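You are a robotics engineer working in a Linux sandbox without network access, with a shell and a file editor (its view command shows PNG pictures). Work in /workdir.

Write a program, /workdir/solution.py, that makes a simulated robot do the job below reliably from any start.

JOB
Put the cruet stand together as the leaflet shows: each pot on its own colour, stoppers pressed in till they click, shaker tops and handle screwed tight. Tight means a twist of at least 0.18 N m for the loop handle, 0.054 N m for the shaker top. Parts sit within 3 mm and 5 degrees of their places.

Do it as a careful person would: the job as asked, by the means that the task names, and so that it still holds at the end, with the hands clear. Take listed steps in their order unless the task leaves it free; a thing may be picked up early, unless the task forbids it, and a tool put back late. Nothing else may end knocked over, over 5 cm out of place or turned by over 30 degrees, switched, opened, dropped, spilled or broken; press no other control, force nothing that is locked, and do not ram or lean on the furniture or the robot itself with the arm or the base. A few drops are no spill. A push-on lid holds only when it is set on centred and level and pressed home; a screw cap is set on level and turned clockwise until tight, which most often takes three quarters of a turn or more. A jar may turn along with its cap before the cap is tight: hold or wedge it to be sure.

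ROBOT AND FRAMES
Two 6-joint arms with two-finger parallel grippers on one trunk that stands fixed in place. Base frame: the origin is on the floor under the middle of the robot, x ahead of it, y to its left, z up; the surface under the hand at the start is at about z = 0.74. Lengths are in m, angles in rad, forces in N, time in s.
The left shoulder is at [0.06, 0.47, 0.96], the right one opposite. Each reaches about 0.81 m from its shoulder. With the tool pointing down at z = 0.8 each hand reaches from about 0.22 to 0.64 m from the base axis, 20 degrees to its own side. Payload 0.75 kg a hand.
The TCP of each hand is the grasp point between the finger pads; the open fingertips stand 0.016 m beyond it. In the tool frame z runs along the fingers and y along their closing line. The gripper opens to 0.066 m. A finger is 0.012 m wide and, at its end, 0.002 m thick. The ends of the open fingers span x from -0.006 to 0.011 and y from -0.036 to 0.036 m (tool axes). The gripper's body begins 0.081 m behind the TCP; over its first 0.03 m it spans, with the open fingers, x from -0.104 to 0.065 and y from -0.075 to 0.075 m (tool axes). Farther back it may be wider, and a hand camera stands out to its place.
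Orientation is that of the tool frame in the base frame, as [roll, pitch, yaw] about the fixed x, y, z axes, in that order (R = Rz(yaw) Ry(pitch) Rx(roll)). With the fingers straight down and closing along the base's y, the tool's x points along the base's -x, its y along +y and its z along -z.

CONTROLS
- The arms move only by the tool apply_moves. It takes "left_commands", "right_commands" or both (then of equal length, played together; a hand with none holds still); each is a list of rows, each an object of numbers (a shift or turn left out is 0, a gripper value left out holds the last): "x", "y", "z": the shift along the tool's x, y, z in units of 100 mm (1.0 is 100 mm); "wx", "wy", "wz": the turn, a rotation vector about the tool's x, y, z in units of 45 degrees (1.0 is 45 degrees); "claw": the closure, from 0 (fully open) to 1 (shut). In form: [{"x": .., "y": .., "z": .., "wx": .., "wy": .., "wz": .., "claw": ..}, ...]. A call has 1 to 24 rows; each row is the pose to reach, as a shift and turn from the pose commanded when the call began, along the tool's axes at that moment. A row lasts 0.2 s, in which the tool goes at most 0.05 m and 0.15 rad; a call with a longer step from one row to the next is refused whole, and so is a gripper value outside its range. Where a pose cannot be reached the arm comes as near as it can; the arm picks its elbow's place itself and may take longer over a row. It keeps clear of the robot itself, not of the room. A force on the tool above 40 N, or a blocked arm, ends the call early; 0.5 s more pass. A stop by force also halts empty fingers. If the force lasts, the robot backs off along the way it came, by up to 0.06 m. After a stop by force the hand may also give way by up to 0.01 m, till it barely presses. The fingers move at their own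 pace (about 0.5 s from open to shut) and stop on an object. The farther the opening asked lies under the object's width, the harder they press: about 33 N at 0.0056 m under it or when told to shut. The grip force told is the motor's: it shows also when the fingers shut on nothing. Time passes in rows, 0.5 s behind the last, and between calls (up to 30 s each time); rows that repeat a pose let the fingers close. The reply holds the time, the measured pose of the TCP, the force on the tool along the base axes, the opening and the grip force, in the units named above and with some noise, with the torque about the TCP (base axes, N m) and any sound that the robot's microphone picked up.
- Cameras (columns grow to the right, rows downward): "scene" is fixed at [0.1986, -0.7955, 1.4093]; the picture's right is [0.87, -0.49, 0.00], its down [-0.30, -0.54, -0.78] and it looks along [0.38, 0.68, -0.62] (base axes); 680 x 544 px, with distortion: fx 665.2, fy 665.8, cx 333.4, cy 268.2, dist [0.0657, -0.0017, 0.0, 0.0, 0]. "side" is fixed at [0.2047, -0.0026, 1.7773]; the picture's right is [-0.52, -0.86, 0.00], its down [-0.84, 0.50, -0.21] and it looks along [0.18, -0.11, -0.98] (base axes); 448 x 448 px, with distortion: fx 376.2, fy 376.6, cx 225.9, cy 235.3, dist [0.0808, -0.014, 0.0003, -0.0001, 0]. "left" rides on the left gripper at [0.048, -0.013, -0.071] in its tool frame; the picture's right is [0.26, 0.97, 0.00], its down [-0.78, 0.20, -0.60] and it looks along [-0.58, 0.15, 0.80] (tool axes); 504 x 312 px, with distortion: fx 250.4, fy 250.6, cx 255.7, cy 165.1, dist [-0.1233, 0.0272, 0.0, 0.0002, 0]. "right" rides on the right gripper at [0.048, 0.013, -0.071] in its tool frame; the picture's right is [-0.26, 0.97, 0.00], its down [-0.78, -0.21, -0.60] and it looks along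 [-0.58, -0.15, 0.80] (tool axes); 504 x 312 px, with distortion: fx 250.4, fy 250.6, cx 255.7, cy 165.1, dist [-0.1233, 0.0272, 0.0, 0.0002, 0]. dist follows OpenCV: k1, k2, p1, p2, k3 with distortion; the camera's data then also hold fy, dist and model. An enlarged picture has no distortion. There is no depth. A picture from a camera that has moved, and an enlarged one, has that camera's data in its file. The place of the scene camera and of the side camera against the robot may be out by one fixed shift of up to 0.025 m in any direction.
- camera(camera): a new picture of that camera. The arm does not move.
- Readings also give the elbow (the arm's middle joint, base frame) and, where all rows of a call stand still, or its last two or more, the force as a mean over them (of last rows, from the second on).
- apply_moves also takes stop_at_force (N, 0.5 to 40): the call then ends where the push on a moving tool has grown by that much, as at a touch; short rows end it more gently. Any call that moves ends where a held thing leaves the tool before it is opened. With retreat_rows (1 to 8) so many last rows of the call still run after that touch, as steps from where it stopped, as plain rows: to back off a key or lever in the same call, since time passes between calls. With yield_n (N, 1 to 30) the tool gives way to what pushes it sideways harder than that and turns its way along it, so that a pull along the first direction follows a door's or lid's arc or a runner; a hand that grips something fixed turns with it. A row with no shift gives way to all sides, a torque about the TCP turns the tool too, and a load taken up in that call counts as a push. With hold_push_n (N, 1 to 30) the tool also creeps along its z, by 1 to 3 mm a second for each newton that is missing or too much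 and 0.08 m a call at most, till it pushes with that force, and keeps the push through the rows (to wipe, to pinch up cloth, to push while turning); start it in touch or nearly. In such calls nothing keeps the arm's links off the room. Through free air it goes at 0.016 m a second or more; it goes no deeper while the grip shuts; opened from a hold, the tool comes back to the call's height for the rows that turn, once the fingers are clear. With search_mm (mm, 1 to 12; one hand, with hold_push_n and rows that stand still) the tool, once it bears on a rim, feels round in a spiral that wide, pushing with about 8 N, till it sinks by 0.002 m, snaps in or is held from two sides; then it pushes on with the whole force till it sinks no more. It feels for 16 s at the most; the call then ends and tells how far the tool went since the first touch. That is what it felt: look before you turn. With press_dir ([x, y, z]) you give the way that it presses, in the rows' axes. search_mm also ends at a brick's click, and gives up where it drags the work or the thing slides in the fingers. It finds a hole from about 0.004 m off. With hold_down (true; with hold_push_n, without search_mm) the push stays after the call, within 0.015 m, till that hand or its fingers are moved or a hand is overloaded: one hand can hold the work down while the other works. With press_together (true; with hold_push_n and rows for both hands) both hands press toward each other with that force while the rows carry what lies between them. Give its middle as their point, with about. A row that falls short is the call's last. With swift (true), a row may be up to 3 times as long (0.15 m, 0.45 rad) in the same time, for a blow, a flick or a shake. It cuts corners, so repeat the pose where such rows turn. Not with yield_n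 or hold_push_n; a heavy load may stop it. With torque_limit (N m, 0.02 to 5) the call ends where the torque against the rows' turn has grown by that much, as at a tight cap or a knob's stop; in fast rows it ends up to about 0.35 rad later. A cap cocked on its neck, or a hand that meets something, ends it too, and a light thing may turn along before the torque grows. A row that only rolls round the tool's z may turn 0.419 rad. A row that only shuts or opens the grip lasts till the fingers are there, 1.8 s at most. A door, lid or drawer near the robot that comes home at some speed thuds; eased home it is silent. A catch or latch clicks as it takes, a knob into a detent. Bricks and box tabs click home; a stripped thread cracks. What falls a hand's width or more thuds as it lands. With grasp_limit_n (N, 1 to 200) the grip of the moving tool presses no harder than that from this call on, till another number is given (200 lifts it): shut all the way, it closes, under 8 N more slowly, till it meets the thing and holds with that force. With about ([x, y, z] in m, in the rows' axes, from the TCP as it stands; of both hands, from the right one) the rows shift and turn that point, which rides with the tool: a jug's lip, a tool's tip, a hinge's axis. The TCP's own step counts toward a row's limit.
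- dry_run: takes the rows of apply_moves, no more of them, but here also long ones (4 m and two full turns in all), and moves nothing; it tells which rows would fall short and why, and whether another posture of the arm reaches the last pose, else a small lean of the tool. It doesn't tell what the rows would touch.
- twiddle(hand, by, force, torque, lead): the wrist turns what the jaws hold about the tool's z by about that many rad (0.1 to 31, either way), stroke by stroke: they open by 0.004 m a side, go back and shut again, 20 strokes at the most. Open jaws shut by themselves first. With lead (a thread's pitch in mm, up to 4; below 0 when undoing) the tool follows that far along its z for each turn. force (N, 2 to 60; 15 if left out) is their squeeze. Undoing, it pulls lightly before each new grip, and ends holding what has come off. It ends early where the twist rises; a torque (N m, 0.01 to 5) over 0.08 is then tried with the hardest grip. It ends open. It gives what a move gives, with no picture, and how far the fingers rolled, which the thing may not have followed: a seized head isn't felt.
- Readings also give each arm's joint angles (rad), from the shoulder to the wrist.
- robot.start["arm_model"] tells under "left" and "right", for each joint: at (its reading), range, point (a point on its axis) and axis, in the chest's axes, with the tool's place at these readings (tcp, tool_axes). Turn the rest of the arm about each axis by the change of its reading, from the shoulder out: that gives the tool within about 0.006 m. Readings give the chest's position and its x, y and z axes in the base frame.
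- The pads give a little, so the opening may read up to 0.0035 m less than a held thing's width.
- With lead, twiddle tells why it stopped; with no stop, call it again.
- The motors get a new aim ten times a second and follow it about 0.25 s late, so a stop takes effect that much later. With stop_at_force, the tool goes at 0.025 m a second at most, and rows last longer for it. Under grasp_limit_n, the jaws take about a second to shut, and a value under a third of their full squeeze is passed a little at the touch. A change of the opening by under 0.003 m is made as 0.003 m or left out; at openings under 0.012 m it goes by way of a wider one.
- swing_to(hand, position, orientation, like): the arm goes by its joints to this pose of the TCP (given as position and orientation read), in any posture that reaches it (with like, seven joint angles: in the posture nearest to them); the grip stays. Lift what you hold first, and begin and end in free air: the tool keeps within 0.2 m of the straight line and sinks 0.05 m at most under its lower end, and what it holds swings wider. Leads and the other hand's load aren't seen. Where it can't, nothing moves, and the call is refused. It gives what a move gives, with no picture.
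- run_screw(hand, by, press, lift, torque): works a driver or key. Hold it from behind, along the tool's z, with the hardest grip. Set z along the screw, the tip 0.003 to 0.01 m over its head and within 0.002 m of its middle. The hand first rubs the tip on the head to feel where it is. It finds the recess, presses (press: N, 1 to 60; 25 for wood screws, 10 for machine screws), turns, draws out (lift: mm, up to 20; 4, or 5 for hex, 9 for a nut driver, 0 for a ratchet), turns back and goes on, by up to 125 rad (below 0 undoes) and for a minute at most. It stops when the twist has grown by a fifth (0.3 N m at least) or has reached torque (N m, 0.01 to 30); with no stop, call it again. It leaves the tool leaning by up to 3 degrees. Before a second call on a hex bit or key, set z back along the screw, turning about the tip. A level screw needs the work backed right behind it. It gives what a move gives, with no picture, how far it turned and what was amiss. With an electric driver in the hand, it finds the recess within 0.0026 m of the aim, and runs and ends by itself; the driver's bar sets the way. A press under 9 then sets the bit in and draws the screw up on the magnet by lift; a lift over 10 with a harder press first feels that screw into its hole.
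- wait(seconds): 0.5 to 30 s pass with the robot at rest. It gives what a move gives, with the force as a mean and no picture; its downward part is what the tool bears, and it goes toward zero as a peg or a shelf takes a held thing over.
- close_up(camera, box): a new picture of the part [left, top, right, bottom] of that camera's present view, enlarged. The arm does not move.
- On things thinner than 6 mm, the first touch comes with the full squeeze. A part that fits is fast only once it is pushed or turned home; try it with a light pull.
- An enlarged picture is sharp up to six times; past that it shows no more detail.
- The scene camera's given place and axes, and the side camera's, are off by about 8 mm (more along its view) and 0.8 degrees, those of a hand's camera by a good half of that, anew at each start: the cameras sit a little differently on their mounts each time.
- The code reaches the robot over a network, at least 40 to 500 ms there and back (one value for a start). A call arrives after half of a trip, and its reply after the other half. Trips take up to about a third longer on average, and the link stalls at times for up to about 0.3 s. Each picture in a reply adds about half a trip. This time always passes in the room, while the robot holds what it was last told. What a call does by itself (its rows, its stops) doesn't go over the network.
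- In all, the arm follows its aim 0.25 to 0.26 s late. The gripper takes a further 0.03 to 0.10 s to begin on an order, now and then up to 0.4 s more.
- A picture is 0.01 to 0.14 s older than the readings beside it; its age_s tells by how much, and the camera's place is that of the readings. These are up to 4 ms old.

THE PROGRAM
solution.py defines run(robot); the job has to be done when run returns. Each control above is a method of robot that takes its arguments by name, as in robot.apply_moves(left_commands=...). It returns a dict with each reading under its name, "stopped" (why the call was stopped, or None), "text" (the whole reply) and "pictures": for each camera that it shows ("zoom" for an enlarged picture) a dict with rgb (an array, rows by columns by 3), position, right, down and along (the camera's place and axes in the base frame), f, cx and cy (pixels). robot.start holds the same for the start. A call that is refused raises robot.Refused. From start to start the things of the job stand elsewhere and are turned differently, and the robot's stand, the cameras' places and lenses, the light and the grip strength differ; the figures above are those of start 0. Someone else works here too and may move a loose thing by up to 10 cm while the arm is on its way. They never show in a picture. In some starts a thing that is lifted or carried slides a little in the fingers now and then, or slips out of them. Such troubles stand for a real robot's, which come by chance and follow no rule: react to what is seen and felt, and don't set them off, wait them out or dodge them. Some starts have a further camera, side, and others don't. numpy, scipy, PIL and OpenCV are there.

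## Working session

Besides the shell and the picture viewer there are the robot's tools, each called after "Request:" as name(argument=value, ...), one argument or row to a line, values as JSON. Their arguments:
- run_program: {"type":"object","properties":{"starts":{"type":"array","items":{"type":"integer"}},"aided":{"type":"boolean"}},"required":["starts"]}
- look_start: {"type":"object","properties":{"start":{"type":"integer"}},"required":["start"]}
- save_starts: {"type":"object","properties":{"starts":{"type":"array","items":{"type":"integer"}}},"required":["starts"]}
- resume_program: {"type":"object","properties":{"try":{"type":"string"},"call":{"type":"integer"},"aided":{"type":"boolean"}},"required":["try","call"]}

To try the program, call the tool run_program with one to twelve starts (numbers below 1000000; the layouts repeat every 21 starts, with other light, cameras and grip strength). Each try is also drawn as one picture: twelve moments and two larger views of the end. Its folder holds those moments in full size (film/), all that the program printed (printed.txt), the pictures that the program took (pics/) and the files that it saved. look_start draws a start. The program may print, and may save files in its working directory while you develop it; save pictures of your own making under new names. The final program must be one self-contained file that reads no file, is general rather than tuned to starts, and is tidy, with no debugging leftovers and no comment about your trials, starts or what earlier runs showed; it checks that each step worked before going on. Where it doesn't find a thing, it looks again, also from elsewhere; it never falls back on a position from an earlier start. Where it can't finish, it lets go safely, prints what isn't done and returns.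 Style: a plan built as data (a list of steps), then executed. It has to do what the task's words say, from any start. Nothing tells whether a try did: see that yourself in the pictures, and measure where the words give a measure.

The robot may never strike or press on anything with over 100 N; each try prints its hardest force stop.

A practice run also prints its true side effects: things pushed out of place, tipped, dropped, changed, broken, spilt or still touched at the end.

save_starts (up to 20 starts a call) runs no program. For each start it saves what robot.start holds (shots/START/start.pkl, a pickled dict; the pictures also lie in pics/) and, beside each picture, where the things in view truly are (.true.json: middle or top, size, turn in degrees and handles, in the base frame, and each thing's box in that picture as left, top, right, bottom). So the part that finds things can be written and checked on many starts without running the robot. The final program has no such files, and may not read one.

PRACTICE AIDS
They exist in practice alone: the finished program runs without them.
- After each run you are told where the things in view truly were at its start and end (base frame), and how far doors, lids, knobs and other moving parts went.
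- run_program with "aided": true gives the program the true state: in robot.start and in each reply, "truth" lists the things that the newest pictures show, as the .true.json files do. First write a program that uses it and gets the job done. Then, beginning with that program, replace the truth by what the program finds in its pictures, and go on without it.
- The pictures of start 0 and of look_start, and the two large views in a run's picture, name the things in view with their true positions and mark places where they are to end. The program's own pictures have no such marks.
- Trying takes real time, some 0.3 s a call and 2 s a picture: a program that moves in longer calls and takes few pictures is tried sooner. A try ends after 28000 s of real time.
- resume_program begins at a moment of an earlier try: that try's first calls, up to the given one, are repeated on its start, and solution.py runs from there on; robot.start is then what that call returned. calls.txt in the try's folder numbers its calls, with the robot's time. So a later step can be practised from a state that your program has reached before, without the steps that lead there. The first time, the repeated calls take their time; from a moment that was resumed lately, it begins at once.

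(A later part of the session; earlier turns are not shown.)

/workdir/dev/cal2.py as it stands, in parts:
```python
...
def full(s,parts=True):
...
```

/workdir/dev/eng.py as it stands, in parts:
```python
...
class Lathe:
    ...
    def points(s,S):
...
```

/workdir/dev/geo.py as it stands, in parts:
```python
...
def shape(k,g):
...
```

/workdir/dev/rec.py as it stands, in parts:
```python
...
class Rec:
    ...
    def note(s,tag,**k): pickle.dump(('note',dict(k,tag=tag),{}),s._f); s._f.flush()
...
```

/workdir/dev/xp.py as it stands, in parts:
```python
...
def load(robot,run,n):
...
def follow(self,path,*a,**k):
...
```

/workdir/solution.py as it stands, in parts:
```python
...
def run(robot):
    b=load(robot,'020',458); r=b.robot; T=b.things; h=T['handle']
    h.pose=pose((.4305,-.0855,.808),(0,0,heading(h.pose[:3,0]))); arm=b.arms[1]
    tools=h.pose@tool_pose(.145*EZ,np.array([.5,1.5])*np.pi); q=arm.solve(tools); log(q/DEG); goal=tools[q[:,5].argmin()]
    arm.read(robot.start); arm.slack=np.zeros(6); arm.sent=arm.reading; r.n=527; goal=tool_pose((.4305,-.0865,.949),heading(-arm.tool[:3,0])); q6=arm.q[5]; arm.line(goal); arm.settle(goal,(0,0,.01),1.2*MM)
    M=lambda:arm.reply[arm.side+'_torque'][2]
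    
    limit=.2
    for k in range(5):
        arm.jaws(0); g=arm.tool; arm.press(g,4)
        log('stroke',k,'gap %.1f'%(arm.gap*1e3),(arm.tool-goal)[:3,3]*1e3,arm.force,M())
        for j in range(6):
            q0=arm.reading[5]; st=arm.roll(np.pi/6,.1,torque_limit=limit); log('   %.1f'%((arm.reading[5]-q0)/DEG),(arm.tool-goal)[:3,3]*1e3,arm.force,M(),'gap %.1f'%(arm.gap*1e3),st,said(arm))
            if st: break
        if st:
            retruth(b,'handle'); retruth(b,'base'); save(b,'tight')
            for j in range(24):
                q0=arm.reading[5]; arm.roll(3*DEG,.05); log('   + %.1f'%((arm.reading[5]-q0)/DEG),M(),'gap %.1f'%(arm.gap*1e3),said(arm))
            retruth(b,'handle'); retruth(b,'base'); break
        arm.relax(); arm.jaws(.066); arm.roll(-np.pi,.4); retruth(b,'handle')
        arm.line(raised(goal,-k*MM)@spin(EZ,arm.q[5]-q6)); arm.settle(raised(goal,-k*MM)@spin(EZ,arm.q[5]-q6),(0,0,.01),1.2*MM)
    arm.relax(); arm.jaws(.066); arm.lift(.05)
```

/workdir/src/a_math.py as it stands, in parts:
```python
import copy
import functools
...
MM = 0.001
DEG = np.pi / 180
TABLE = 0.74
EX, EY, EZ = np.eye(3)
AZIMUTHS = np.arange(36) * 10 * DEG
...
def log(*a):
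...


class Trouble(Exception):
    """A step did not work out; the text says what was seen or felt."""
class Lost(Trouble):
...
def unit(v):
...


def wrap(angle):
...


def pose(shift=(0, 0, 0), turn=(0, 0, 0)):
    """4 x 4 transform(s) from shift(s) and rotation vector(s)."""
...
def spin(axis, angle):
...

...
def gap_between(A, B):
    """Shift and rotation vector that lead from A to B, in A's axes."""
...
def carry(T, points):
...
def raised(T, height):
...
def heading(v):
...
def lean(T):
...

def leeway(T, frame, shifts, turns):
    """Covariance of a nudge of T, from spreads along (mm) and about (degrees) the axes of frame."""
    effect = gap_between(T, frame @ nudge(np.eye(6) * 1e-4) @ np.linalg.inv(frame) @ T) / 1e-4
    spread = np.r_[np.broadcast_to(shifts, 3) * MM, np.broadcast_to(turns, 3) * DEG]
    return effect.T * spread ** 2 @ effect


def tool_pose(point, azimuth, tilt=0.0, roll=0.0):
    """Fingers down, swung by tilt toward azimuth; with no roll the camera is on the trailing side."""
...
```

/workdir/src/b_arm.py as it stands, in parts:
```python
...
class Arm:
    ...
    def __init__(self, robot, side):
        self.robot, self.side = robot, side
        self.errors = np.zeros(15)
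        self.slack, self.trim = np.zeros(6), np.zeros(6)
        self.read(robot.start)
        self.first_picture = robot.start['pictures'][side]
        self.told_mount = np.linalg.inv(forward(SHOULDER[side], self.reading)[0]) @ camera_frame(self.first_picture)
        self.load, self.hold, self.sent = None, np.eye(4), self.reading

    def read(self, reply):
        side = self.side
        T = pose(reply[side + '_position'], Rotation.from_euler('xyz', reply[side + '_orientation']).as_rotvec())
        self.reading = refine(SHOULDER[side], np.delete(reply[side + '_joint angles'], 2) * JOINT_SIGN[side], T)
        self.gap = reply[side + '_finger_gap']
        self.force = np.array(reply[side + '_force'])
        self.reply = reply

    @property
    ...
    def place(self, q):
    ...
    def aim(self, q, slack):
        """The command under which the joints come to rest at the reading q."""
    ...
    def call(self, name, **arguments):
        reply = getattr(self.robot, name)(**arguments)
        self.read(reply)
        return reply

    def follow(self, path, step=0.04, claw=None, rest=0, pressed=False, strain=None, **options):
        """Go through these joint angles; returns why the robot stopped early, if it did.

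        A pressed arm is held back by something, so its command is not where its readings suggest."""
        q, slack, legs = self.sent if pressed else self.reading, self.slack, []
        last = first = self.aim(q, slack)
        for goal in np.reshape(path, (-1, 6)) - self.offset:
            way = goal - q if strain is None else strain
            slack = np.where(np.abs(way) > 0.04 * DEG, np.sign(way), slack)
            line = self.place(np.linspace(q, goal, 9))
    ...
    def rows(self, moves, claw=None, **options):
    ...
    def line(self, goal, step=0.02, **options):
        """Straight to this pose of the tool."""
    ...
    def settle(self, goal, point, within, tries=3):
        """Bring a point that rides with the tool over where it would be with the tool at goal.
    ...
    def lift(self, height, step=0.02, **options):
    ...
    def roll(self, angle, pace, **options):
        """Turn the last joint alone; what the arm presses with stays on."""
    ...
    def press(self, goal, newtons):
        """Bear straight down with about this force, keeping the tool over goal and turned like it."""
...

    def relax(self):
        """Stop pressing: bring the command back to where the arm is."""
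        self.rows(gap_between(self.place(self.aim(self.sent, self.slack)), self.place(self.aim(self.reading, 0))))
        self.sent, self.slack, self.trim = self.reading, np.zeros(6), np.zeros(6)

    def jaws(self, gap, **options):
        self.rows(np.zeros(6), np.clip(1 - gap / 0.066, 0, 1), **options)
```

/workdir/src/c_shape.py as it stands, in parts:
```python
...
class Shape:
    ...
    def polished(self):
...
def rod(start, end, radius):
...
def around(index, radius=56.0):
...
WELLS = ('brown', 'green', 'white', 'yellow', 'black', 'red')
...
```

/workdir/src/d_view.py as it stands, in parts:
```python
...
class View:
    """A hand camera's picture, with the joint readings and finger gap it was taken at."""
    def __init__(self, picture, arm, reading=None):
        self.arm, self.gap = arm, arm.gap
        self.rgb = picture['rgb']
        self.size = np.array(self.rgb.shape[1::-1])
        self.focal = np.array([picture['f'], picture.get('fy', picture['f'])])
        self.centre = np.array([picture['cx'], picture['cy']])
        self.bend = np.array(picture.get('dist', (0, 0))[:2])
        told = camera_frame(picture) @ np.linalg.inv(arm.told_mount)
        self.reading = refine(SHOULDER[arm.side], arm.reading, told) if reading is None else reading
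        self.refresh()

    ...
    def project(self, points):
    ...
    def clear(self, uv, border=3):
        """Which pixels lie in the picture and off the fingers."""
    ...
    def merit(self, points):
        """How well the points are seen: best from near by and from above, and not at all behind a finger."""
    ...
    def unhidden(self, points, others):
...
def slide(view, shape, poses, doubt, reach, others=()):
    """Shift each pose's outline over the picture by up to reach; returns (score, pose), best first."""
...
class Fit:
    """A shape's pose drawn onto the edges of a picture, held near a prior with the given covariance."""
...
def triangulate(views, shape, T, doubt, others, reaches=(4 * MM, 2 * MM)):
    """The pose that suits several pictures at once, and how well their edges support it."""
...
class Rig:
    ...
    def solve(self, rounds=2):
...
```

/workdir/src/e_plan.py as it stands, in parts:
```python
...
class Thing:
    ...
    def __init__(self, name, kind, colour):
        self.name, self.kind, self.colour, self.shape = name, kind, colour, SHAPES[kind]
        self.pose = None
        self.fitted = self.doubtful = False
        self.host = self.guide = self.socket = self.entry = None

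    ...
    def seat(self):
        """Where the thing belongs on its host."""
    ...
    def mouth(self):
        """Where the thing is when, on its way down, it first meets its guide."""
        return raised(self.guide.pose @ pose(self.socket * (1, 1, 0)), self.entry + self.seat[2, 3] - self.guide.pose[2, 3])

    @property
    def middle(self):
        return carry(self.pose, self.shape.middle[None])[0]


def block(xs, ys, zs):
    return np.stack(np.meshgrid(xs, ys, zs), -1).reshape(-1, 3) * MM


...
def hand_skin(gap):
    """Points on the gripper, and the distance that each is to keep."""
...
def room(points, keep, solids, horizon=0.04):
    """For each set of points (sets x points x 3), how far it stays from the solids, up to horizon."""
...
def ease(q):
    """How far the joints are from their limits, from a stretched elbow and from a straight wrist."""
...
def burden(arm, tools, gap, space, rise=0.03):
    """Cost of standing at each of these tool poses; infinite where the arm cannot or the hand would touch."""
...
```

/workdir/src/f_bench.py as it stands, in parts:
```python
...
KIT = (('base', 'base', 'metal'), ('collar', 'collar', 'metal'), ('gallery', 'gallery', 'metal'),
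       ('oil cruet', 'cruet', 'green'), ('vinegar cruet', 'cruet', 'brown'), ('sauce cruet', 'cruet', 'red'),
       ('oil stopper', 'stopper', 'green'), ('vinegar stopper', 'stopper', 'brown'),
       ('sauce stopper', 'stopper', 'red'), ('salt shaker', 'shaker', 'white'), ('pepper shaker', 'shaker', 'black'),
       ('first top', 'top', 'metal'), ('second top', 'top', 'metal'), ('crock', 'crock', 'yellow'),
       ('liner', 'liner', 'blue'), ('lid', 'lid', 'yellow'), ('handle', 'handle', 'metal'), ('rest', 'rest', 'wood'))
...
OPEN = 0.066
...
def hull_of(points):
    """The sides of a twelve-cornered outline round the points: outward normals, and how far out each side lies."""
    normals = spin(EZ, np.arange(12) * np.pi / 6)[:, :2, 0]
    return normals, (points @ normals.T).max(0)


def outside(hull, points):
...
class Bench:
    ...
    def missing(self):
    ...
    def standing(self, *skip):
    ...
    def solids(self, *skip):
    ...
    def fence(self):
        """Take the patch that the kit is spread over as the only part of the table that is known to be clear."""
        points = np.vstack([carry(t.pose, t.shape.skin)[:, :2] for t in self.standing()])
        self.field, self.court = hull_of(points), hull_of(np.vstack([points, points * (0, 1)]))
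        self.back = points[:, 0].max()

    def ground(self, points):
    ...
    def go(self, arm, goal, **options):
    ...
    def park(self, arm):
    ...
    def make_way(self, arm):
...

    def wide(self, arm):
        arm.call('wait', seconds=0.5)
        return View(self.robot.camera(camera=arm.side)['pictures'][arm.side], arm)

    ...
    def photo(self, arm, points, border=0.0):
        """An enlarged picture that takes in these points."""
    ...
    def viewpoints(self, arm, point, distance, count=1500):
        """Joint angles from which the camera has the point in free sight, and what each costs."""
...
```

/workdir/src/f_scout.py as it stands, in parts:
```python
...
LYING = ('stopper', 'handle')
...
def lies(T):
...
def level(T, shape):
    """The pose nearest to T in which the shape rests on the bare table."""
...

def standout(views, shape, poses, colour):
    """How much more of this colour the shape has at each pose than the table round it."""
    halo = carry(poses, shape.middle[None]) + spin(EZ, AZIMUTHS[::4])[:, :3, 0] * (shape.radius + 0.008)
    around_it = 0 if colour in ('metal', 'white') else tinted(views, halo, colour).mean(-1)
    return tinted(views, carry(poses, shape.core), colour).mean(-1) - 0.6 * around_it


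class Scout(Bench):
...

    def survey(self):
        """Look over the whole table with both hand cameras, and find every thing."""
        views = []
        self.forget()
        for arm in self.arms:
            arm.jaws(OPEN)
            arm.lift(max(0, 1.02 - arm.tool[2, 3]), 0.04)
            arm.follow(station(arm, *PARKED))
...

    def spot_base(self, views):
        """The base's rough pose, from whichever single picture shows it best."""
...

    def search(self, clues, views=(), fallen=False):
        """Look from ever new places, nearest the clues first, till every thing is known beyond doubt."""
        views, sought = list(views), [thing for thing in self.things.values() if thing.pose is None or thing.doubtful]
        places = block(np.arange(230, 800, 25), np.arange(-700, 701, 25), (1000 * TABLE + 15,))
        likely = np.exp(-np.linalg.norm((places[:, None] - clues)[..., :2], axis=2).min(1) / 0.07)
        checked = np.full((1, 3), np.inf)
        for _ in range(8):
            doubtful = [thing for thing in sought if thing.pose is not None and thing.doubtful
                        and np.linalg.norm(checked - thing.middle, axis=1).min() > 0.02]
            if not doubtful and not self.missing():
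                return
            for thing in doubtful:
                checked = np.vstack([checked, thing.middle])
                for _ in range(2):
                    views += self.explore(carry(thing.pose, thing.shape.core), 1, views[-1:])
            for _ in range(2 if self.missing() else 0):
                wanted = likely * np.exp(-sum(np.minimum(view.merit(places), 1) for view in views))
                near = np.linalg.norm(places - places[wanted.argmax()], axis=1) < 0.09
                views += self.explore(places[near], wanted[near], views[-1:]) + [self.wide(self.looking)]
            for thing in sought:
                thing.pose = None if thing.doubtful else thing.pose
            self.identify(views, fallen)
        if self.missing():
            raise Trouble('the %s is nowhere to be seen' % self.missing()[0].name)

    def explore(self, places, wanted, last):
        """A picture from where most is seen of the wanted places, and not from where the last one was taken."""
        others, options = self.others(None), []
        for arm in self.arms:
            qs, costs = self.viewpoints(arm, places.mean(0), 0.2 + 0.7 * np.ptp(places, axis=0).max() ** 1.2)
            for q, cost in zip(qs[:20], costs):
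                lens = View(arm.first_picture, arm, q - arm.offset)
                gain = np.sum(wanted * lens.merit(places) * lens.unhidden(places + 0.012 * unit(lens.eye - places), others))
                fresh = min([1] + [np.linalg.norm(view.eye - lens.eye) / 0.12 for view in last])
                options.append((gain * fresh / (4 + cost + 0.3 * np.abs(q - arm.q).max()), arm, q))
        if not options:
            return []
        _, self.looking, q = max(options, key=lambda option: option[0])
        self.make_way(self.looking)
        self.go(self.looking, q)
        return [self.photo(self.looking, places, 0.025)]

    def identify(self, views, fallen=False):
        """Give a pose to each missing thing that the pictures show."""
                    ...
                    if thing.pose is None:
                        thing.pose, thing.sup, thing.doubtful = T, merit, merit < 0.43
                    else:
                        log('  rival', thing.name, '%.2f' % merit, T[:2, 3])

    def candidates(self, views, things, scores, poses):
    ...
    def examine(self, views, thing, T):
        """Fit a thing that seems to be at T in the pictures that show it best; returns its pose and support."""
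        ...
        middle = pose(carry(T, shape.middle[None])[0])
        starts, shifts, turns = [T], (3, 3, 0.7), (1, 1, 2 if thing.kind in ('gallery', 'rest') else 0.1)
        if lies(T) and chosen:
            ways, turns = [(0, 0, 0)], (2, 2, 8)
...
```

```bash
cd /workdir && cp -r src tmp/src_1715 && python3 - <<'E'
import re
def sub(path, old, new):
    s=open(path).read(); assert s.count(old)==1,(path,old,s.count(old)); open(path,'w').write(s.replace(old,new))
# ---- math
sub('src/a_math.py','''def leeway(T, frame''','''def plumb(T, point, height):
    """T stood upright at this height, with a point of it kept over the same spot."""
    return pose((*carry(T, point[None])[0, :2], height), EZ * heading(T[:3, 0]))


def leeway(T, frame''')
# ---- arm
sub('src/b_arm.py','''        self.load, self.hold, self.sent = None, np.eye(4), self.reading
''','''        self.sent, self.snaps = self.reading, 0
        self.load = self.hold = self.grip = self.source = None
''')
sub('src/b_arm.py','''        self.read(reply)
        return reply
''','''        self.read(reply)
        self.snaps += 'snap' in str(reply.get('heard'))
        log('    STOPPED', self.side, reply['stopped'], self.force) if reply['stopped'] else None
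        log('    HEARD', reply.get('heard')) if reply.get('heard') else None
        if reply['stopped']:
            self.sent, self.slack, self.trim = self.reading, np.zeros(6), np.zeros(6)
        if self.load and self.gap < self.grip - 4 * MM:
            thing, self.load = self.load, None
            thing.pose = self.tool @ self.hold
            raise Lost(thing)
        return reply
''')
sub('src/b_arm.py','''    def relax(self):
        """Stop pressing: bring the command back to where the arm is."""
        self.rows(gap_between(self.place(self.aim(self.sent, self.slack)), self.place(self.aim(self.reading, 0))))
        self.sent, self.slack, self.trim = self.reading, np.zeros(6), np.zeros(6)
''','''    def relax(self):
        """Stop pressing: bring the command back to where the arm is."""
        way = gap_between(*self.place([self.aim(self.sent, self.slack), self.aim(self.reading, 0)]))
        self.sent, self.slack, self.trim = self.reading, np.zeros(6), np.zeros(6)
        count = int(max(np.linalg.norm(way.reshape(2, 3), axis=1) / (0.045, 0.14))) + 1
        self.rows(np.linspace(0, 1, count + 1)[1:, None] * way)
''')
sub('src/b_arm.py','''        self.force = np.array(reply[side + '_force'])
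        self.reply = reply
''','''        self.twist = reply[side + '_torque'][2]
        self.force = np.array(reply[side + '_force'])
''')
# ---- plan
sub('src/e_plan.py','''        self.fitted = self.doubtful = False
''','''        self.doubtful = self.fitted = self.fast = False
''')
sub('src/e_plan.py','''        return raised(self.guide.pose @ pose(self.socket * (1, 1, 0)), self.entry + self.seat[2, 3] - self.guide.pose[2, 3])
''','''        return self.guide.pose @ pose((*self.socket[:2], self.entry + (self.seat - self.guide.pose)[2, 3]))
''')
sub('src/e_plan.py','''        return carry(self.pose, self.shape.middle[None])[0]
''','''        return carry(self.pose, self.shape.middle[None])[0]

    @property
    def skin(self):
        return carry(self.pose, self.shape.skin)
''')
# ---- bench
sub('src/f_bench.py','''        points = np.vstack([carry(t.pose, t.shape.skin)[:, :2] for t in self.standing()])
        self.field, self.court = hull_of(points), hull_of(np.vstack([points, points * (0, 1)]))
        self.back = points[:, 0].max()
''','''        points = np.vstack([thing.skin[:, :2] for thing in self.standing()])
        self.field = hull_of(np.array([thing.middle[:2] for thing in self.standing()]))
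        self.court, self.back = hull_of(np.vstack([points, points * (0, 1)])), points[:, 0].max()

    def table(self, radius):
        """Places on the table where a disc of this radius lies within the patch."""
        places = block(np.arange(250, 750, 12), np.arange(-700, 700, 12), (1000 * TABLE,))
        return places[outside(self.field, places) < -radius]
''')
sub('src/f_bench.py','''    """The sides of a twelve-cornered outline round the points: outward normals, and how far out each side lies."""
    normals = spin(EZ, np.arange(12) * np.pi / 6)[:, :2, 0]
    return normals, (points @ normals.T).max(0)
''','''    """The sides of an outline round the points: outward normals, and how far out each side lies."""
    normals = spin(EZ, np.arange(24) * np.pi / 12)[:, :2, 0]
    return normals, (points @ normals.T).max(0)
''')
E
cat > src/f_scout_new.py <<'E'
E
rm src/f_scout_new.py; grep -n "reply" src/*.py | grep -v "^src/b_arm" 
```

```text
src/g_hands.py:296:            heard = 'heard' in arm.reply['text']
```

```bash
cd /workdir && python3 - <<'E'
def sub(path, old, new):
    s=open(path).read(); assert s.count(old)==1,(path,old,s.count(old)); open(path,'w').write(s.replace(old,new))
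def between(path, a, b, new):
    s=open(path).read(); i=s.index(a); j=s.index(b,i) if b else len(s); open(path,'w').write(s[:i]+new+s[j:])
P='src/f_scout.py'
between(P,'    def search(self','    def identify(self','''    def search(self, clues, views=(), fallen=False):
        """Look from ever new places, nearest the clues first, till every thing is known beyond doubt."""
        views, sought = list(views), [thing for thing in self.things.values() if thing.pose is None or thing.doubtful]
        places = block(np.arange(230, 800, 25), np.arange(-700, 701, 25), (1000 * TABLE + 15,))
        likely = np.exp(-np.linalg.norm((places[:, None] - clues)[..., :2], axis=2).min(1) / 0.07)
        checked = np.full((1, 3), np.inf)
        for turn in range(7):
            doubtful = [thing for thing in sought if thing.pose is not None and thing.doubtful]
            fresh = [thing for thing in doubtful if np.linalg.norm(checked - thing.middle, axis=1).min() > 0.02]
            log('search', turn, 'missing', [t.name for t in self.missing()], 'doubtful', [(t.name, round(t.sup, 2), t in fresh) for t in doubtful])
            if not (fresh or self.missing() or doubtful and turn < 2):
                break
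            for thing in fresh:
                checked = np.vstack([checked, thing.middle])
                views += self.close_views(thing)
            for _ in range(2 if self.missing() or not fresh else 0):
                wanted = likely * np.exp(-sum(np.minimum(view.merit(places), 1) for view in views))
                near = np.linalg.norm(places - places[wanted.argmax()], axis=1) < 0.09
                arm = self.vantage(places[near], wanted[near], views[-1:])
                views += [self.photo(arm, places[near], 0.02), self.wide(arm)]
            for thing in sought:
                thing.pose = None if thing.doubtful else thing.pose
            self.identify(views, fallen)
        if self.missing():
            raise Trouble('the %s is nowhere to be seen' % self.missing()[0].name)

    def vantage(self, places, wanted, earlier):
        """Bring a camera to where it sees most of the wanted places, away from the earlier views; returns its arm."""
        others, options = self.others(None), []
        for arm in self.arms:
            qs, costs = self.viewpoints(arm, places.mean(0), 0.2 + 0.7 * np.ptp(places, axis=0).max() ** 1.2)
            for q, cost in zip(qs[:20], costs):
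                lens = View(arm.first_picture, arm, q - arm.offset)
                seen = lens.merit(places) * lens.unhidden(places + 0.012 * unit(lens.eye - places), others)
                fresh = min([1] + [np.linalg.norm(view.eye - lens.eye) / 0.15 for view in earlier])
                options.append((np.sum(wanted * seen) * fresh / (4 + cost + 0.3 * np.abs(q - arm.q).max()), arm, q))
        if not options:
            raise Trouble('there is no place to look from')
        _, arm, q = max(options, key=lambda option: option[0])
        self.make_way(arm)
        self.go(arm, q)
        return arm

    def close_views(self, thing, border=0.02):
        """Enlarged pictures of a thing from two sides."""
        views, core = [], carry(thing.pose, thing.shape.core)
        for _ in range(2):
            views.append(self.photo(self.vantage(core, 1, views), core, border))
        return views

    def inspect(self, thing, lifts=(0,)):
        """The pose and support of a thing that is about where it is thought to be, or higher by one of the lifts."""
        views, others, T = self.close_views(thing), self.others(None, thing), thing.pose
        doubt = leeway(T, pose(thing.middle), 2.5, (2, 2, 5))
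        found = [triangulate(views, shape, raised(T, lift), doubt, others) for shape in guises(thing) for lift in lifts]
        log('inspect', thing.name, [('%.2f' % s, (F - T)[:3, 3] * 1e3, '%.1f' % (lean(F) / DEG)) for F, s in found])
        [self.note(view, thing, *max(zip([F for F, _ in found], np.repeat(guises(thing), len(lifts)), [s for _, s in found]), key=lambda e: e[2])[:2]) for view in views]  # dev
        return max(found, key=lambda entry: entry[1])

    def find_base(self):
        """Find the base anew, and with it all that is fitted on it."""
        base, views = self.base, []
        for _ in range(2):
            arm = self.vantage(base.skin, 1, views)
            views += [self.photo(arm, base.skin, 0.02), self.wide(arm)]
        self.shift_stand(self.spot_base(views[1::2]))
        T = base.pose
        T, support = triangulate(views, base.shape, T, leeway(T, T, (5, 5, 0.3), (0.1, 0.1, 4)),
                                 self.others(None, base), (6 * MM, 3 * MM, 2 * MM))
        log('find_base', support, T[:3, 3], heading(T[:3, 0]) / DEG)
        if support < 0.3:
            raise Lost(base)
        self.shift_stand(level(T, base.shape))

    def shift_stand(self, T):
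        shift = T @ np.linalg.inv(self.base.pose)
        for thing in self.standing():
            if thing.fitted or thing is self.base:
                thing.pose = shift @ thing.pose

''')
sub(P,'''def standout(''','''def guises(thing):
    return [thing.shape] + [thing.shape.polished()] * (thing.kind in ('top', 'handle'))


def standout(''')
sub(P,'''        starts, shifts, turns = [T], (3, 3, 0.7), (1, 1, 2 if thing.kind in ('gallery', 'rest') else 0.1)
''','''        starts = T @ spin(EZ, AZIMUTHS[::6]) if thing.kind == 'gallery' else [T]
        shifts, turns = (3, 3, 0.7), (1, 1, 2 if thing.kind in ('gallery', 'rest') else 0.1)
''')
sub(P,'''                        thing.pose, thing.sup, thing.doubtful = T, merit, merit < 0.43
                    else:
                        log('  rival', thing.name, '%.2f' % merit, T[:2, 3])
''','''                        thing.pose, thing.doubtful = T, merit < 0.43
                        thing.sup = merit; log('  found', thing.name, '%.2f' % merit, thing.middle * 1e3, '%.0f' % (lean(T) / DEG))  # dev
''')
sub(P,'''    def survey(self):
        """Look over the whole table with both hand cameras, and find every thing."""
        views = []
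''','''    def survey(self):
        """Look over the whole table with both hand cameras, and find every thing."""
        views = []
''')
sub('src/f_bench.py','''    def wide(self, arm):''','''    def note(self, view, thing, T, shape):  # dev
        self.robot.note('fit', name=thing.name, pose=T, errors=view.arm.errors.copy(), q=view.reading, gap=view.gap, side=view.arm.side, others=[(t.kind, t.pose) for t in self.standing(thing)], shiny=shape.shiny, pic=view.number, told=view.arm.told_mount)  # dev

    def wide(self, arm):''')
sub('src/d_view.py','''        self.rgb = picture['rgb']
''','''        self.rgb = picture['rgb']
        self.number = getattr(arm.robot, 'n', 0)  # dev
''')
E
cat > src/g_hands.py <<'E'
from f_scout import *

# Height at which each kind is gripped and its width there, in mm.
GRIP = {'base': (35, 8), 'collar': (20, 20), 'gallery': (16.5, 21), 'cruet': (100, 22), 'stopper': (25.5, 20),
        'shaker': (47.5, 36), 'top': (9.5, 36), 'crock': (47.5, 36), 'liner': (50, 36), 'lid': (20.5, 14),
        'handle': (80, 13)}
TILTS, DEPTHS = (grid.ravel() for grid in np.meshgrid(np.arange(-165, 181, 15) * DEG, (7 * MM, 3.5 * MM)))
# Grips that are shallow, slanted, or leave the camera looking along the table, are less exact.
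AWKWARD = ((7 * MM - DEPTHS) / (4 * MM) + (TILTS / (70 * DEG)) ** 2
           + np.clip((np.abs(TILTS + 35 * DEG) - 40 * DEG) / (25 * DEG), 0, 1.7) ** 2)
PROBES = np.array([(0, 0, 0)] + [around(i, 1) for i in (0, 3, 1, 4, 2, 5)])
FINGERTIPS = 0.016
SEEN = 0.27


def width(thing):
    return GRIP[thing.kind][1] * MM


def grip_point(thing):
    return GRIP[thing.kind][0] * MM * EZ


@functools.lru_cache(None)
def grasps(thing):
    """Tool poses in the thing's frame by way and azimuth, and which of them keep the hand off the thing."""
    tools = tool_pose(grip_point(thing), AZIMUTHS, TILTS[:, None]) @ pose(
        (-1.2 * MM, 0, -FINGERTIPS) + DEPTHS[:, None, None] * EZ)
    skin, _ = hand_skin(width(thing) + 2 * MM)
    return tools, room(carry(tools, skin), 0, thing.shape.solids, 2 * MM) > -0.5 * MM


def graspable(tools):
    return (tools[..., 2, 2] < 0.05) & (np.abs(tools[..., 2, 1]) < 0.2)


def cheapest(cost):
    return np.unravel_index(cost.argmin(), cost.shape)


def apart(A, B, shape):
    """How far any part of the shape moves between two poses."""
    return np.linalg.norm(carry(A, shape.core) - carry(B, shape.core), axis=-1).max()


class Hands(Scout):
    """Picking things up and putting them down."""

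    failures = 0

    def whim(self, *shape):
        """Costs drawn by lot, so that a step that has failed is tried in another way."""
        return self.dice.uniform(0, 1.5 * self.failures, shape)

    def handling(self, thing, T, opening):
        """What it costs each arm to have its fingers round the thing at T, by way and azimuth."""
        tools, usable = grasps(thing)
        tools, space = T @ tools, self.space(thing)
        usable = usable & graspable(tools)
        cost = np.full((2,) + usable.shape, np.inf)
        for k, arm in enumerate(self.arms):
            cost[k][usable] = burden(arm, tools[usable], width(thing) + opening, space)
        return cost

    def stops(self, thing, near, keep_out=()):
        """For each way that the thing can rest, poses on free parts of the table, the nearest ones first."""
        rests = sorted(thing.shape.rests(), key=lambda rest: abs(lean(rest) - lean(thing.pose)))
        for rest in [rest for rest in rests if lies(rest) or thing.kind not in LYING]:
            radius = np.hypot(*carry(rest, thing.shape.points)[:, :2].T).max()
            places, chosen = self.table(radius), []
            posts = places[:, None] + np.array([5, 25, 60])[:, None] * MM * EZ
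            free = room(posts, radius, np.vstack([self.solids(thing), *keep_out]), radius + 0.05)
            cost = np.where(free > 0.012, np.linalg.norm(places - near, axis=1) - 3 * free, np.inf)
            while len(chosen) < 8 and np.isfinite(cost).any():
                chosen.append(places[cost.argmin()])
                cost[np.linalg.norm(places - chosen[-1], axis=1) < 0.055] = np.inf
            turns = np.arange(8) * np.pi / 4 if lies(rest) else [heading(thing.pose[:3, 0])]
            yield [pose(place, EZ * turn) @ rest for place in chosen for turn in turns]

    def plan(self, thing, goal, keep_out=()):
        """The first leg of the cheapest way to the goal: arm, grasp, and the stop on the table, if any.

        With no goal, the thing only has to get out of the way."""
        awkward = AWKWARD[:, None] + self.whim(2, len(AWKWARD), 1)

        def leg(picks, puts, keyed=False):
            return picks + (puts if keyed else puts.min(2, keepdims=True)) + awkward

        start = self.handling(thing, thing.pose, 0.008)
        if goal is None:
            end, best, near = np.zeros(start.shape), start + np.inf, thing.middle
        else:
            end, near = self.handling(thing, goal, 0.006), (0.38, 0.3 * goal[1, 3], TABLE)
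            best = np.minimum(leg(start, end) + 1.5 * (thing.kind == 'gallery'), leg(start, end, True))
        log('plan', thing.name, 'direct %.1f' % best.min(), 'pick %.1f put %.1f' % (start.min(), end.min()))
        stop = None
        if best.min() > 6.5 and np.isfinite(start).any() and np.isfinite(end).any():
            for stops in self.stops(thing, near, keep_out):
                for T in stops:
                    there = self.handling(thing, T, 0.012)
                    cost = leg(start, there, thing.kind == 'handle') + 3.5 + min(leg(there, end).min(), 20 + 5 * lean(T))
                    if cost.min() < best.min():
                        best, stop = cost, T
                if best.min() < 15:
                    break
            log('  staged %.1f' % best.min(), stop is not None and stop[:3, 3])
        if not np.isfinite(best).any():
            raise Trouble('the %s cannot be taken where it lies or brought to its place' % thing.name)
        side, way, azimuth = cheapest(best)
        return self.arms[side], grasps(thing)[0][way, azimuth], stop

    def match(self, view, thing, poses, doubt, reach):
        """The thing's best fit in a picture, within reach of one of these poses."""
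        others, fits = self.others(view.arm, thing), []
        for shape in guises(thing):
            starts = [T for _, T in slide(view, shape, poses, doubt, reach, others)] or poses
            fits.append(Fit(view, shape, starts[0], doubt, others, reach=1.5 * MM))
            fits[-1].shape = shape  # dev
        return max(fits, key=lambda fit: fit.support)

    def measure(self, arm, thing, shifts, turns, reach):
        view = self.photo(arm, thing.skin, reach)
        fit = self.match(view, thing, [thing.pose], leeway(thing.pose, pose(thing.middle), shifts, turns), reach)
        self.note(view, thing, fit.pose, fit.shape)  # dev
        log('measure', thing.name, 'sup %.2f share %.2f' % (fit.support, fit.share), 'P' * fit.shape.shiny, (carry(fit.pose, thing.shape.middle[None])[0] - thing.middle) * 1e3, gap_between(thing.pose, fit.pose)[3:] / DEG)
        return fit

    def review(self, arm, point, *skip):
        """Make sure that the loose things in sight round this point are still where they were."""
        view = self.wide(arm)
        seen = []  # dev
        for thing in self.standing(*skip):
            if not thing.fitted and np.linalg.norm(thing.middle - point) < 0.13 + thing.shape.radius:
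                doubt = leeway(thing.pose, pose(thing.middle), (3, 3, 1), (1, 1, 3))
                if view.clear(view.project(thing.skin)).mean() > 0.6:
                    fit = self.match(view, thing, [thing.pose], doubt, 5 * MM)
                    seen.append('%s %.2f/%.1f' % (thing.name, fit.support, fit.share))  # dev
                    if fit.share > 0.6 and fit.support < 0.17:
                        self.note(view, thing, fit.pose, fit.shape); log('review', *seen)  # dev
                        raise Lost(thing)
        log('review', *seen)

    def backed_off(self, arm, tool, thing):
        """The tool drawn back along its fingers, or more steeply where something stands behind it."""
        ways = np.array([length * unit(steep * EZ - tool[:3, 2]) for steep, length in
                         ((0, 0.06), (0, 0.042), (0.5, 0.06), (0.5, 0.042), (0, 0.025), (2, 0.06), (9, 0.03))])
        tools = pose(ways[:, None] * np.array([0.4, 0.7, 1])[:, None]) @ tool
        skin, keep = hand_skin(arm.gap)
        free = room(carry(tools, skin), keep, self.solids(thing)).min(1) > -MM
        return tools[np.append((free & (ease(arm.solve(tools[:, 2])) > -0.03))[:-1], True).argmax(), 2]

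    def take(self, thing, arm, grasp):
        """Look at the thing from close by and shut the fingers on it; returns whether that grasp was still open."""
        def opening():
            gaps = width(thing) + np.array([16, 12, 8]) * MM
            costs = np.array([burden(arm, (thing.pose @ grasp)[None], gap, self.space(thing))[0] for gap in gaps])
            return gaps[(costs + (0, 0.5, 1.2)).argmin()] if np.isfinite(costs).any() else None

        self.make_way(arm)
        arm.jaws(opening() or width(thing) + 0.008)
        self.go(arm, arm.solve(self.backed_off(arm, thing.pose @ grasp, thing)))
        lying = lies(thing.pose)
        fit = self.measure(arm, thing, (3, 3, 1 if lying else 0.7), (2, 2, 6) if lying else (0.3, 0.3, 2), 8 * MM)
        if fit.support < SEEN:
            raise Lost(thing)
        thing.pose, flat = fit.pose, level(fit.pose, thing.shape)
        if apart(flat, fit.pose, thing.shape) < 2.5 * MM:
            thing.pose = flat
        self.review(arm, thing.middle, thing)
        gap, tool = opening(), thing.pose @ grasp
        if gap is None:
            log('  grasp closed')
            return False
        if abs(gap - arm.gap) > 3 * MM:
            arm.jaws(gap)
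        near = pose(0.016 * unit((arm.tool - tool)[:3, 3])) @ tool
        arm.line(near)
        arm.settle(near, 0.01 * EZ, 2 * MM, 2)
        arm.line(tool, step=0.01)
        miss = (tool - arm.tool)[:3, 3]
        if np.linalg.norm(miss) < 6 * MM:
            miss = arm.settle(tool, 0.01 * EZ, 1.2 * MM, 2)
            arm.jaws(0)
        hold = np.linalg.inv(arm.tool) @ thing.pose
        point = carry(hold, grip_point(thing)[None])[0]
        log('take', thing.name, arm.side, 'miss', miss * 1e3, 'gap %.1f of %.0f' % (arm.gap * 1e3, gap * 1e3), 'at', point * 1e3, 'tilt %.0f' % (180 - lean(grasp) / DEG), 'q', (arm.q / DEG).round(), arm.force)
        if not -4 * MM < arm.gap - width(thing) < 2 * MM or np.linalg.norm(miss) > 4 * MM:
            arm.jaws(gap)
            arm.line(self.backed_off(arm, arm.tool, thing))
            raise Lost(thing)
        # The pads centre the thing between them and lay its axis along their faces.
        arm.hold = pose(point * (1, 0, 1), np.cross(hold[:3, 2], hold[:3, 2] * (1, 0, 1))) @ pose(-point) @ hold
        arm.load, arm.grip, arm.source = thing, arm.gap, thing.pose
        return True

    def in_hand(self, arm):
        """See how the held thing sits between the fingers; it may have slid or swung."""
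        thing = arm.load
        view = self.photo(arm, carry(arm.tool @ arm.hold, thing.shape.skin), 8 * MM)
        T, pinch = view.tool @ arm.hold, view.tool @ pose(carry(arm.hold, grip_point(thing)[None])[0])
        doubt = leeway(T, pinch, (1.2, 0.8, 1.2), (0.7, 2, 0.7)) + leeway(T, T, 0, (0, 0, 3))
        swings = pinch @ spin(EY, np.arange(-24, 25, 4) * DEG) @ np.linalg.inv(pinch) @ T
        fit = self.match(view, thing, [T], doubt + leeway(T, pose(), (0, 0, 1.5), 0), 3 * MM)
        slid = self.match(view, thing, swings, doubt + leeway(T, pose(), (0, 0, 5), 0), 0.01)
        log('in_hand', thing.name, *['sup %.2f share %.2f %s %s %s |' % (f.support, f.share, 'P' * f.shape.shiny, (f.pose - T)[:3, 3] * 1e3, gap_between(T, f.pose)[3:] / DEG) for f in (fit, slid)])
        if slid.support > fit.support + 0.08 and slid.share > 0.8 * fit.share:
            fit = slid
            log('  SLID')
        self.note(view, thing, fit.pose, fit.shape)  # dev
        if fit.support > SEEN:
            arm.hold = np.linalg.inv(view.tool) @ fit.pose
        thing.pose = view.tool @ arm.hold

    def turned(self, arm, seat):
        """The seat, turned about its own axis as suits the way the thing is held; None where no turn does."""
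        thing = arm.load
        angles = AZIMUTHS[::18] if thing.kind == 'handle' and lies(seat) else AZIMUTHS
        seats = seat @ spin(EZ, angles)
        tools = seats @ np.linalg.inv(arm.hold)
        cost = burden(arm, tools, width(thing) + 0.006, self.space()) + 30 * ~graspable(tools) + self.whim(len(angles))
        if thing.kind == 'gallery':
            cost += 1.5 * (angles > 0) + 0.3 * np.abs(wrap(angles))
        return seats[cost.argmin()] if np.isfinite(cost).any() else None

    def hover(self, arm, seat, height):
        """Bring the held thing over the seat and look at it; returns the turn with which it is to be set down."""
        for _ in range(3):
            hold, T = arm.hold, self.turned(arm, seat)
            if T is None:
                raise Trouble('the %s cannot be set down the way it is held' % arm.load.name)
            qs = arm.solve(raised(T @ np.linalg.inv(hold), height - np.array([0, 0.012, 0.022])))
            self.go(arm, qs[np.append(ease(qs[:-1]) > -0.05, True).argmax()])
            self.in_hand(arm)
            if apart(hold, arm.hold, arm.load.shape) < 5 * MM:
                break
        return np.linalg.inv(seat) @ T

    def set_down(self, arm, stop):
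        thing = arm.load
        stop = stop @ self.hover(arm, stop, 0.04)
        goal = stop @ np.linalg.inv(arm.hold)
        arm.line(raised(goal, 0.007))
        arm.line(raised(goal, -0.003), step=0.004)
        T = arm.tool @ arm.hold
        fit = self.let_go(arm, raised(T, (stop - T)[2, 3]))
        if fit.support < SEEN:
            raise Lost(thing)
        on_table = carry(fit.pose, thing.shape.skin)[:, 2].min() < TABLE + 3 * MM
        thing.pose = level(fit.pose, thing.shape) if on_table and stop is not arm.source else fit.pose

    def let_go(self, arm, T):
        """Open the fingers on the thing at T, draw back, and fit it where it has stayed."""
        thing, arm.load = arm.load, None
        thing.pose = T
        arm.relax()
        arm.jaws(width(thing) + 0.008)
        back = self.backed_off(arm, arm.tool, thing)
        arm.line(pose(0.012 * unit((back - arm.tool)[:3, 3])) @ arm.tool, step=0.006)
        arm.line(back)
        return self.measure(arm, thing, (3, 3, 1.5), (2, 2, 6), 6 * MM)

    def fetch(self, thing, goal, keep_out=()):
        """Get the thing into a hand that can bring it to goal, by way of the table if need be."""
        for _ in range(6):
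            arm, grasp, stop = self.plan(thing, goal, keep_out)
            if self.take(thing, arm, grasp):
                arm.lift(0.02, 0.01)
                if stop is not None:
                    self.set_down(arm, stop)
                if stop is None or goal is None:
                    return arm
        raise Trouble('the %s cannot be brought to its place' % thing.name)

    def put_away(self, arm):
        """Set the held thing back where it was taken from, or else on a free part of the table."""
        thing = arm.load
        thing.pose = arm.source
        back = [arm.source] if thing.middle[2] < TABLE + thing.shape.middle[2] + 0.01 else []
        for stops in [back, *self.stops(thing, arm.tool[:3, 3])]:
            for stop in stops:
                if self.turned(arm, stop) is not None:
                    return self.set_down(arm, stop)
        raise Trouble('there is no place to put the %s down' % thing.name)

    def sight(self, arm, guide):
        """Take a fresh look at what the held thing is to go into, if enough of it shows."""
        own = guide.kind not in ('base', 'gallery')
        fit = self.measure(arm, guide, (1.5, 1.5, 0.7), (1.2, 1.2, 1) if own else (0.3, 0.3, 2), 6 * MM)
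        if fit.share < 0.22:
            return
        if fit.support < SEEN:
            raise Lost(guide)
        T = plumb(fit.pose, grip_point(guide), guide.pose[2, 3])
        if not own:
            shift = (T - self.base.pose)[:3, 3] * (1, 1, 0)
            self.shift_stand(pose(shift if np.linalg.norm(shift) > 3 * MM else shift / 2) @ self.base.pose)
        guide.pose = T

    def insert(self, arm):
        """Lower the held thing into its place, feeling for the way in if it does not go at once."""
        thing = arm.load
        bite = min(thing.entry, 0.008)
        for spread in (2.2 * MM, 3.5 * MM):
            turn = self.hover(arm, thing.mouth, 0.05)
            self.sight(arm, thing.guide)
            for probe in spread * PROBES:
                aim, foot = pose(probe) @ thing.mouth @ turn @ np.linalg.inv(arm.hold), arm.hold[:3, 3]
                arm.line(raised(aim, 0.012))
                arm.settle(raised(aim, 0.01), foot, 1.5 * MM, 2)
                arm.lift((aim - arm.tool)[2, 3] + 0.004, 0.004)
                miss = arm.settle(raised(aim, 0.003), foot, 1 * MM)
                aim = raised(arm.tool, (aim - arm.tool)[2, 3])
                left = self.lower(arm, raised(aim, -bite), 0.4 * bite, (3,))
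                log('probe', probe * 1e3, 'miss', miss * 1e3, 'at', (arm.tool @ arm.hold - thing.mouth)[:3, 3] * 1e3, arm.force)
                if left < max(0.6 * bite, 2.4 * MM):
                    shift = (arm.tool @ arm.hold - thing.mouth)[:3, 3] * (-0.5, -0.5, 0)
                    left = self.lower(arm, pose(shift) @ raised(aim, -thing.entry), 2.5 * MM, (5, 8, 11, 14))
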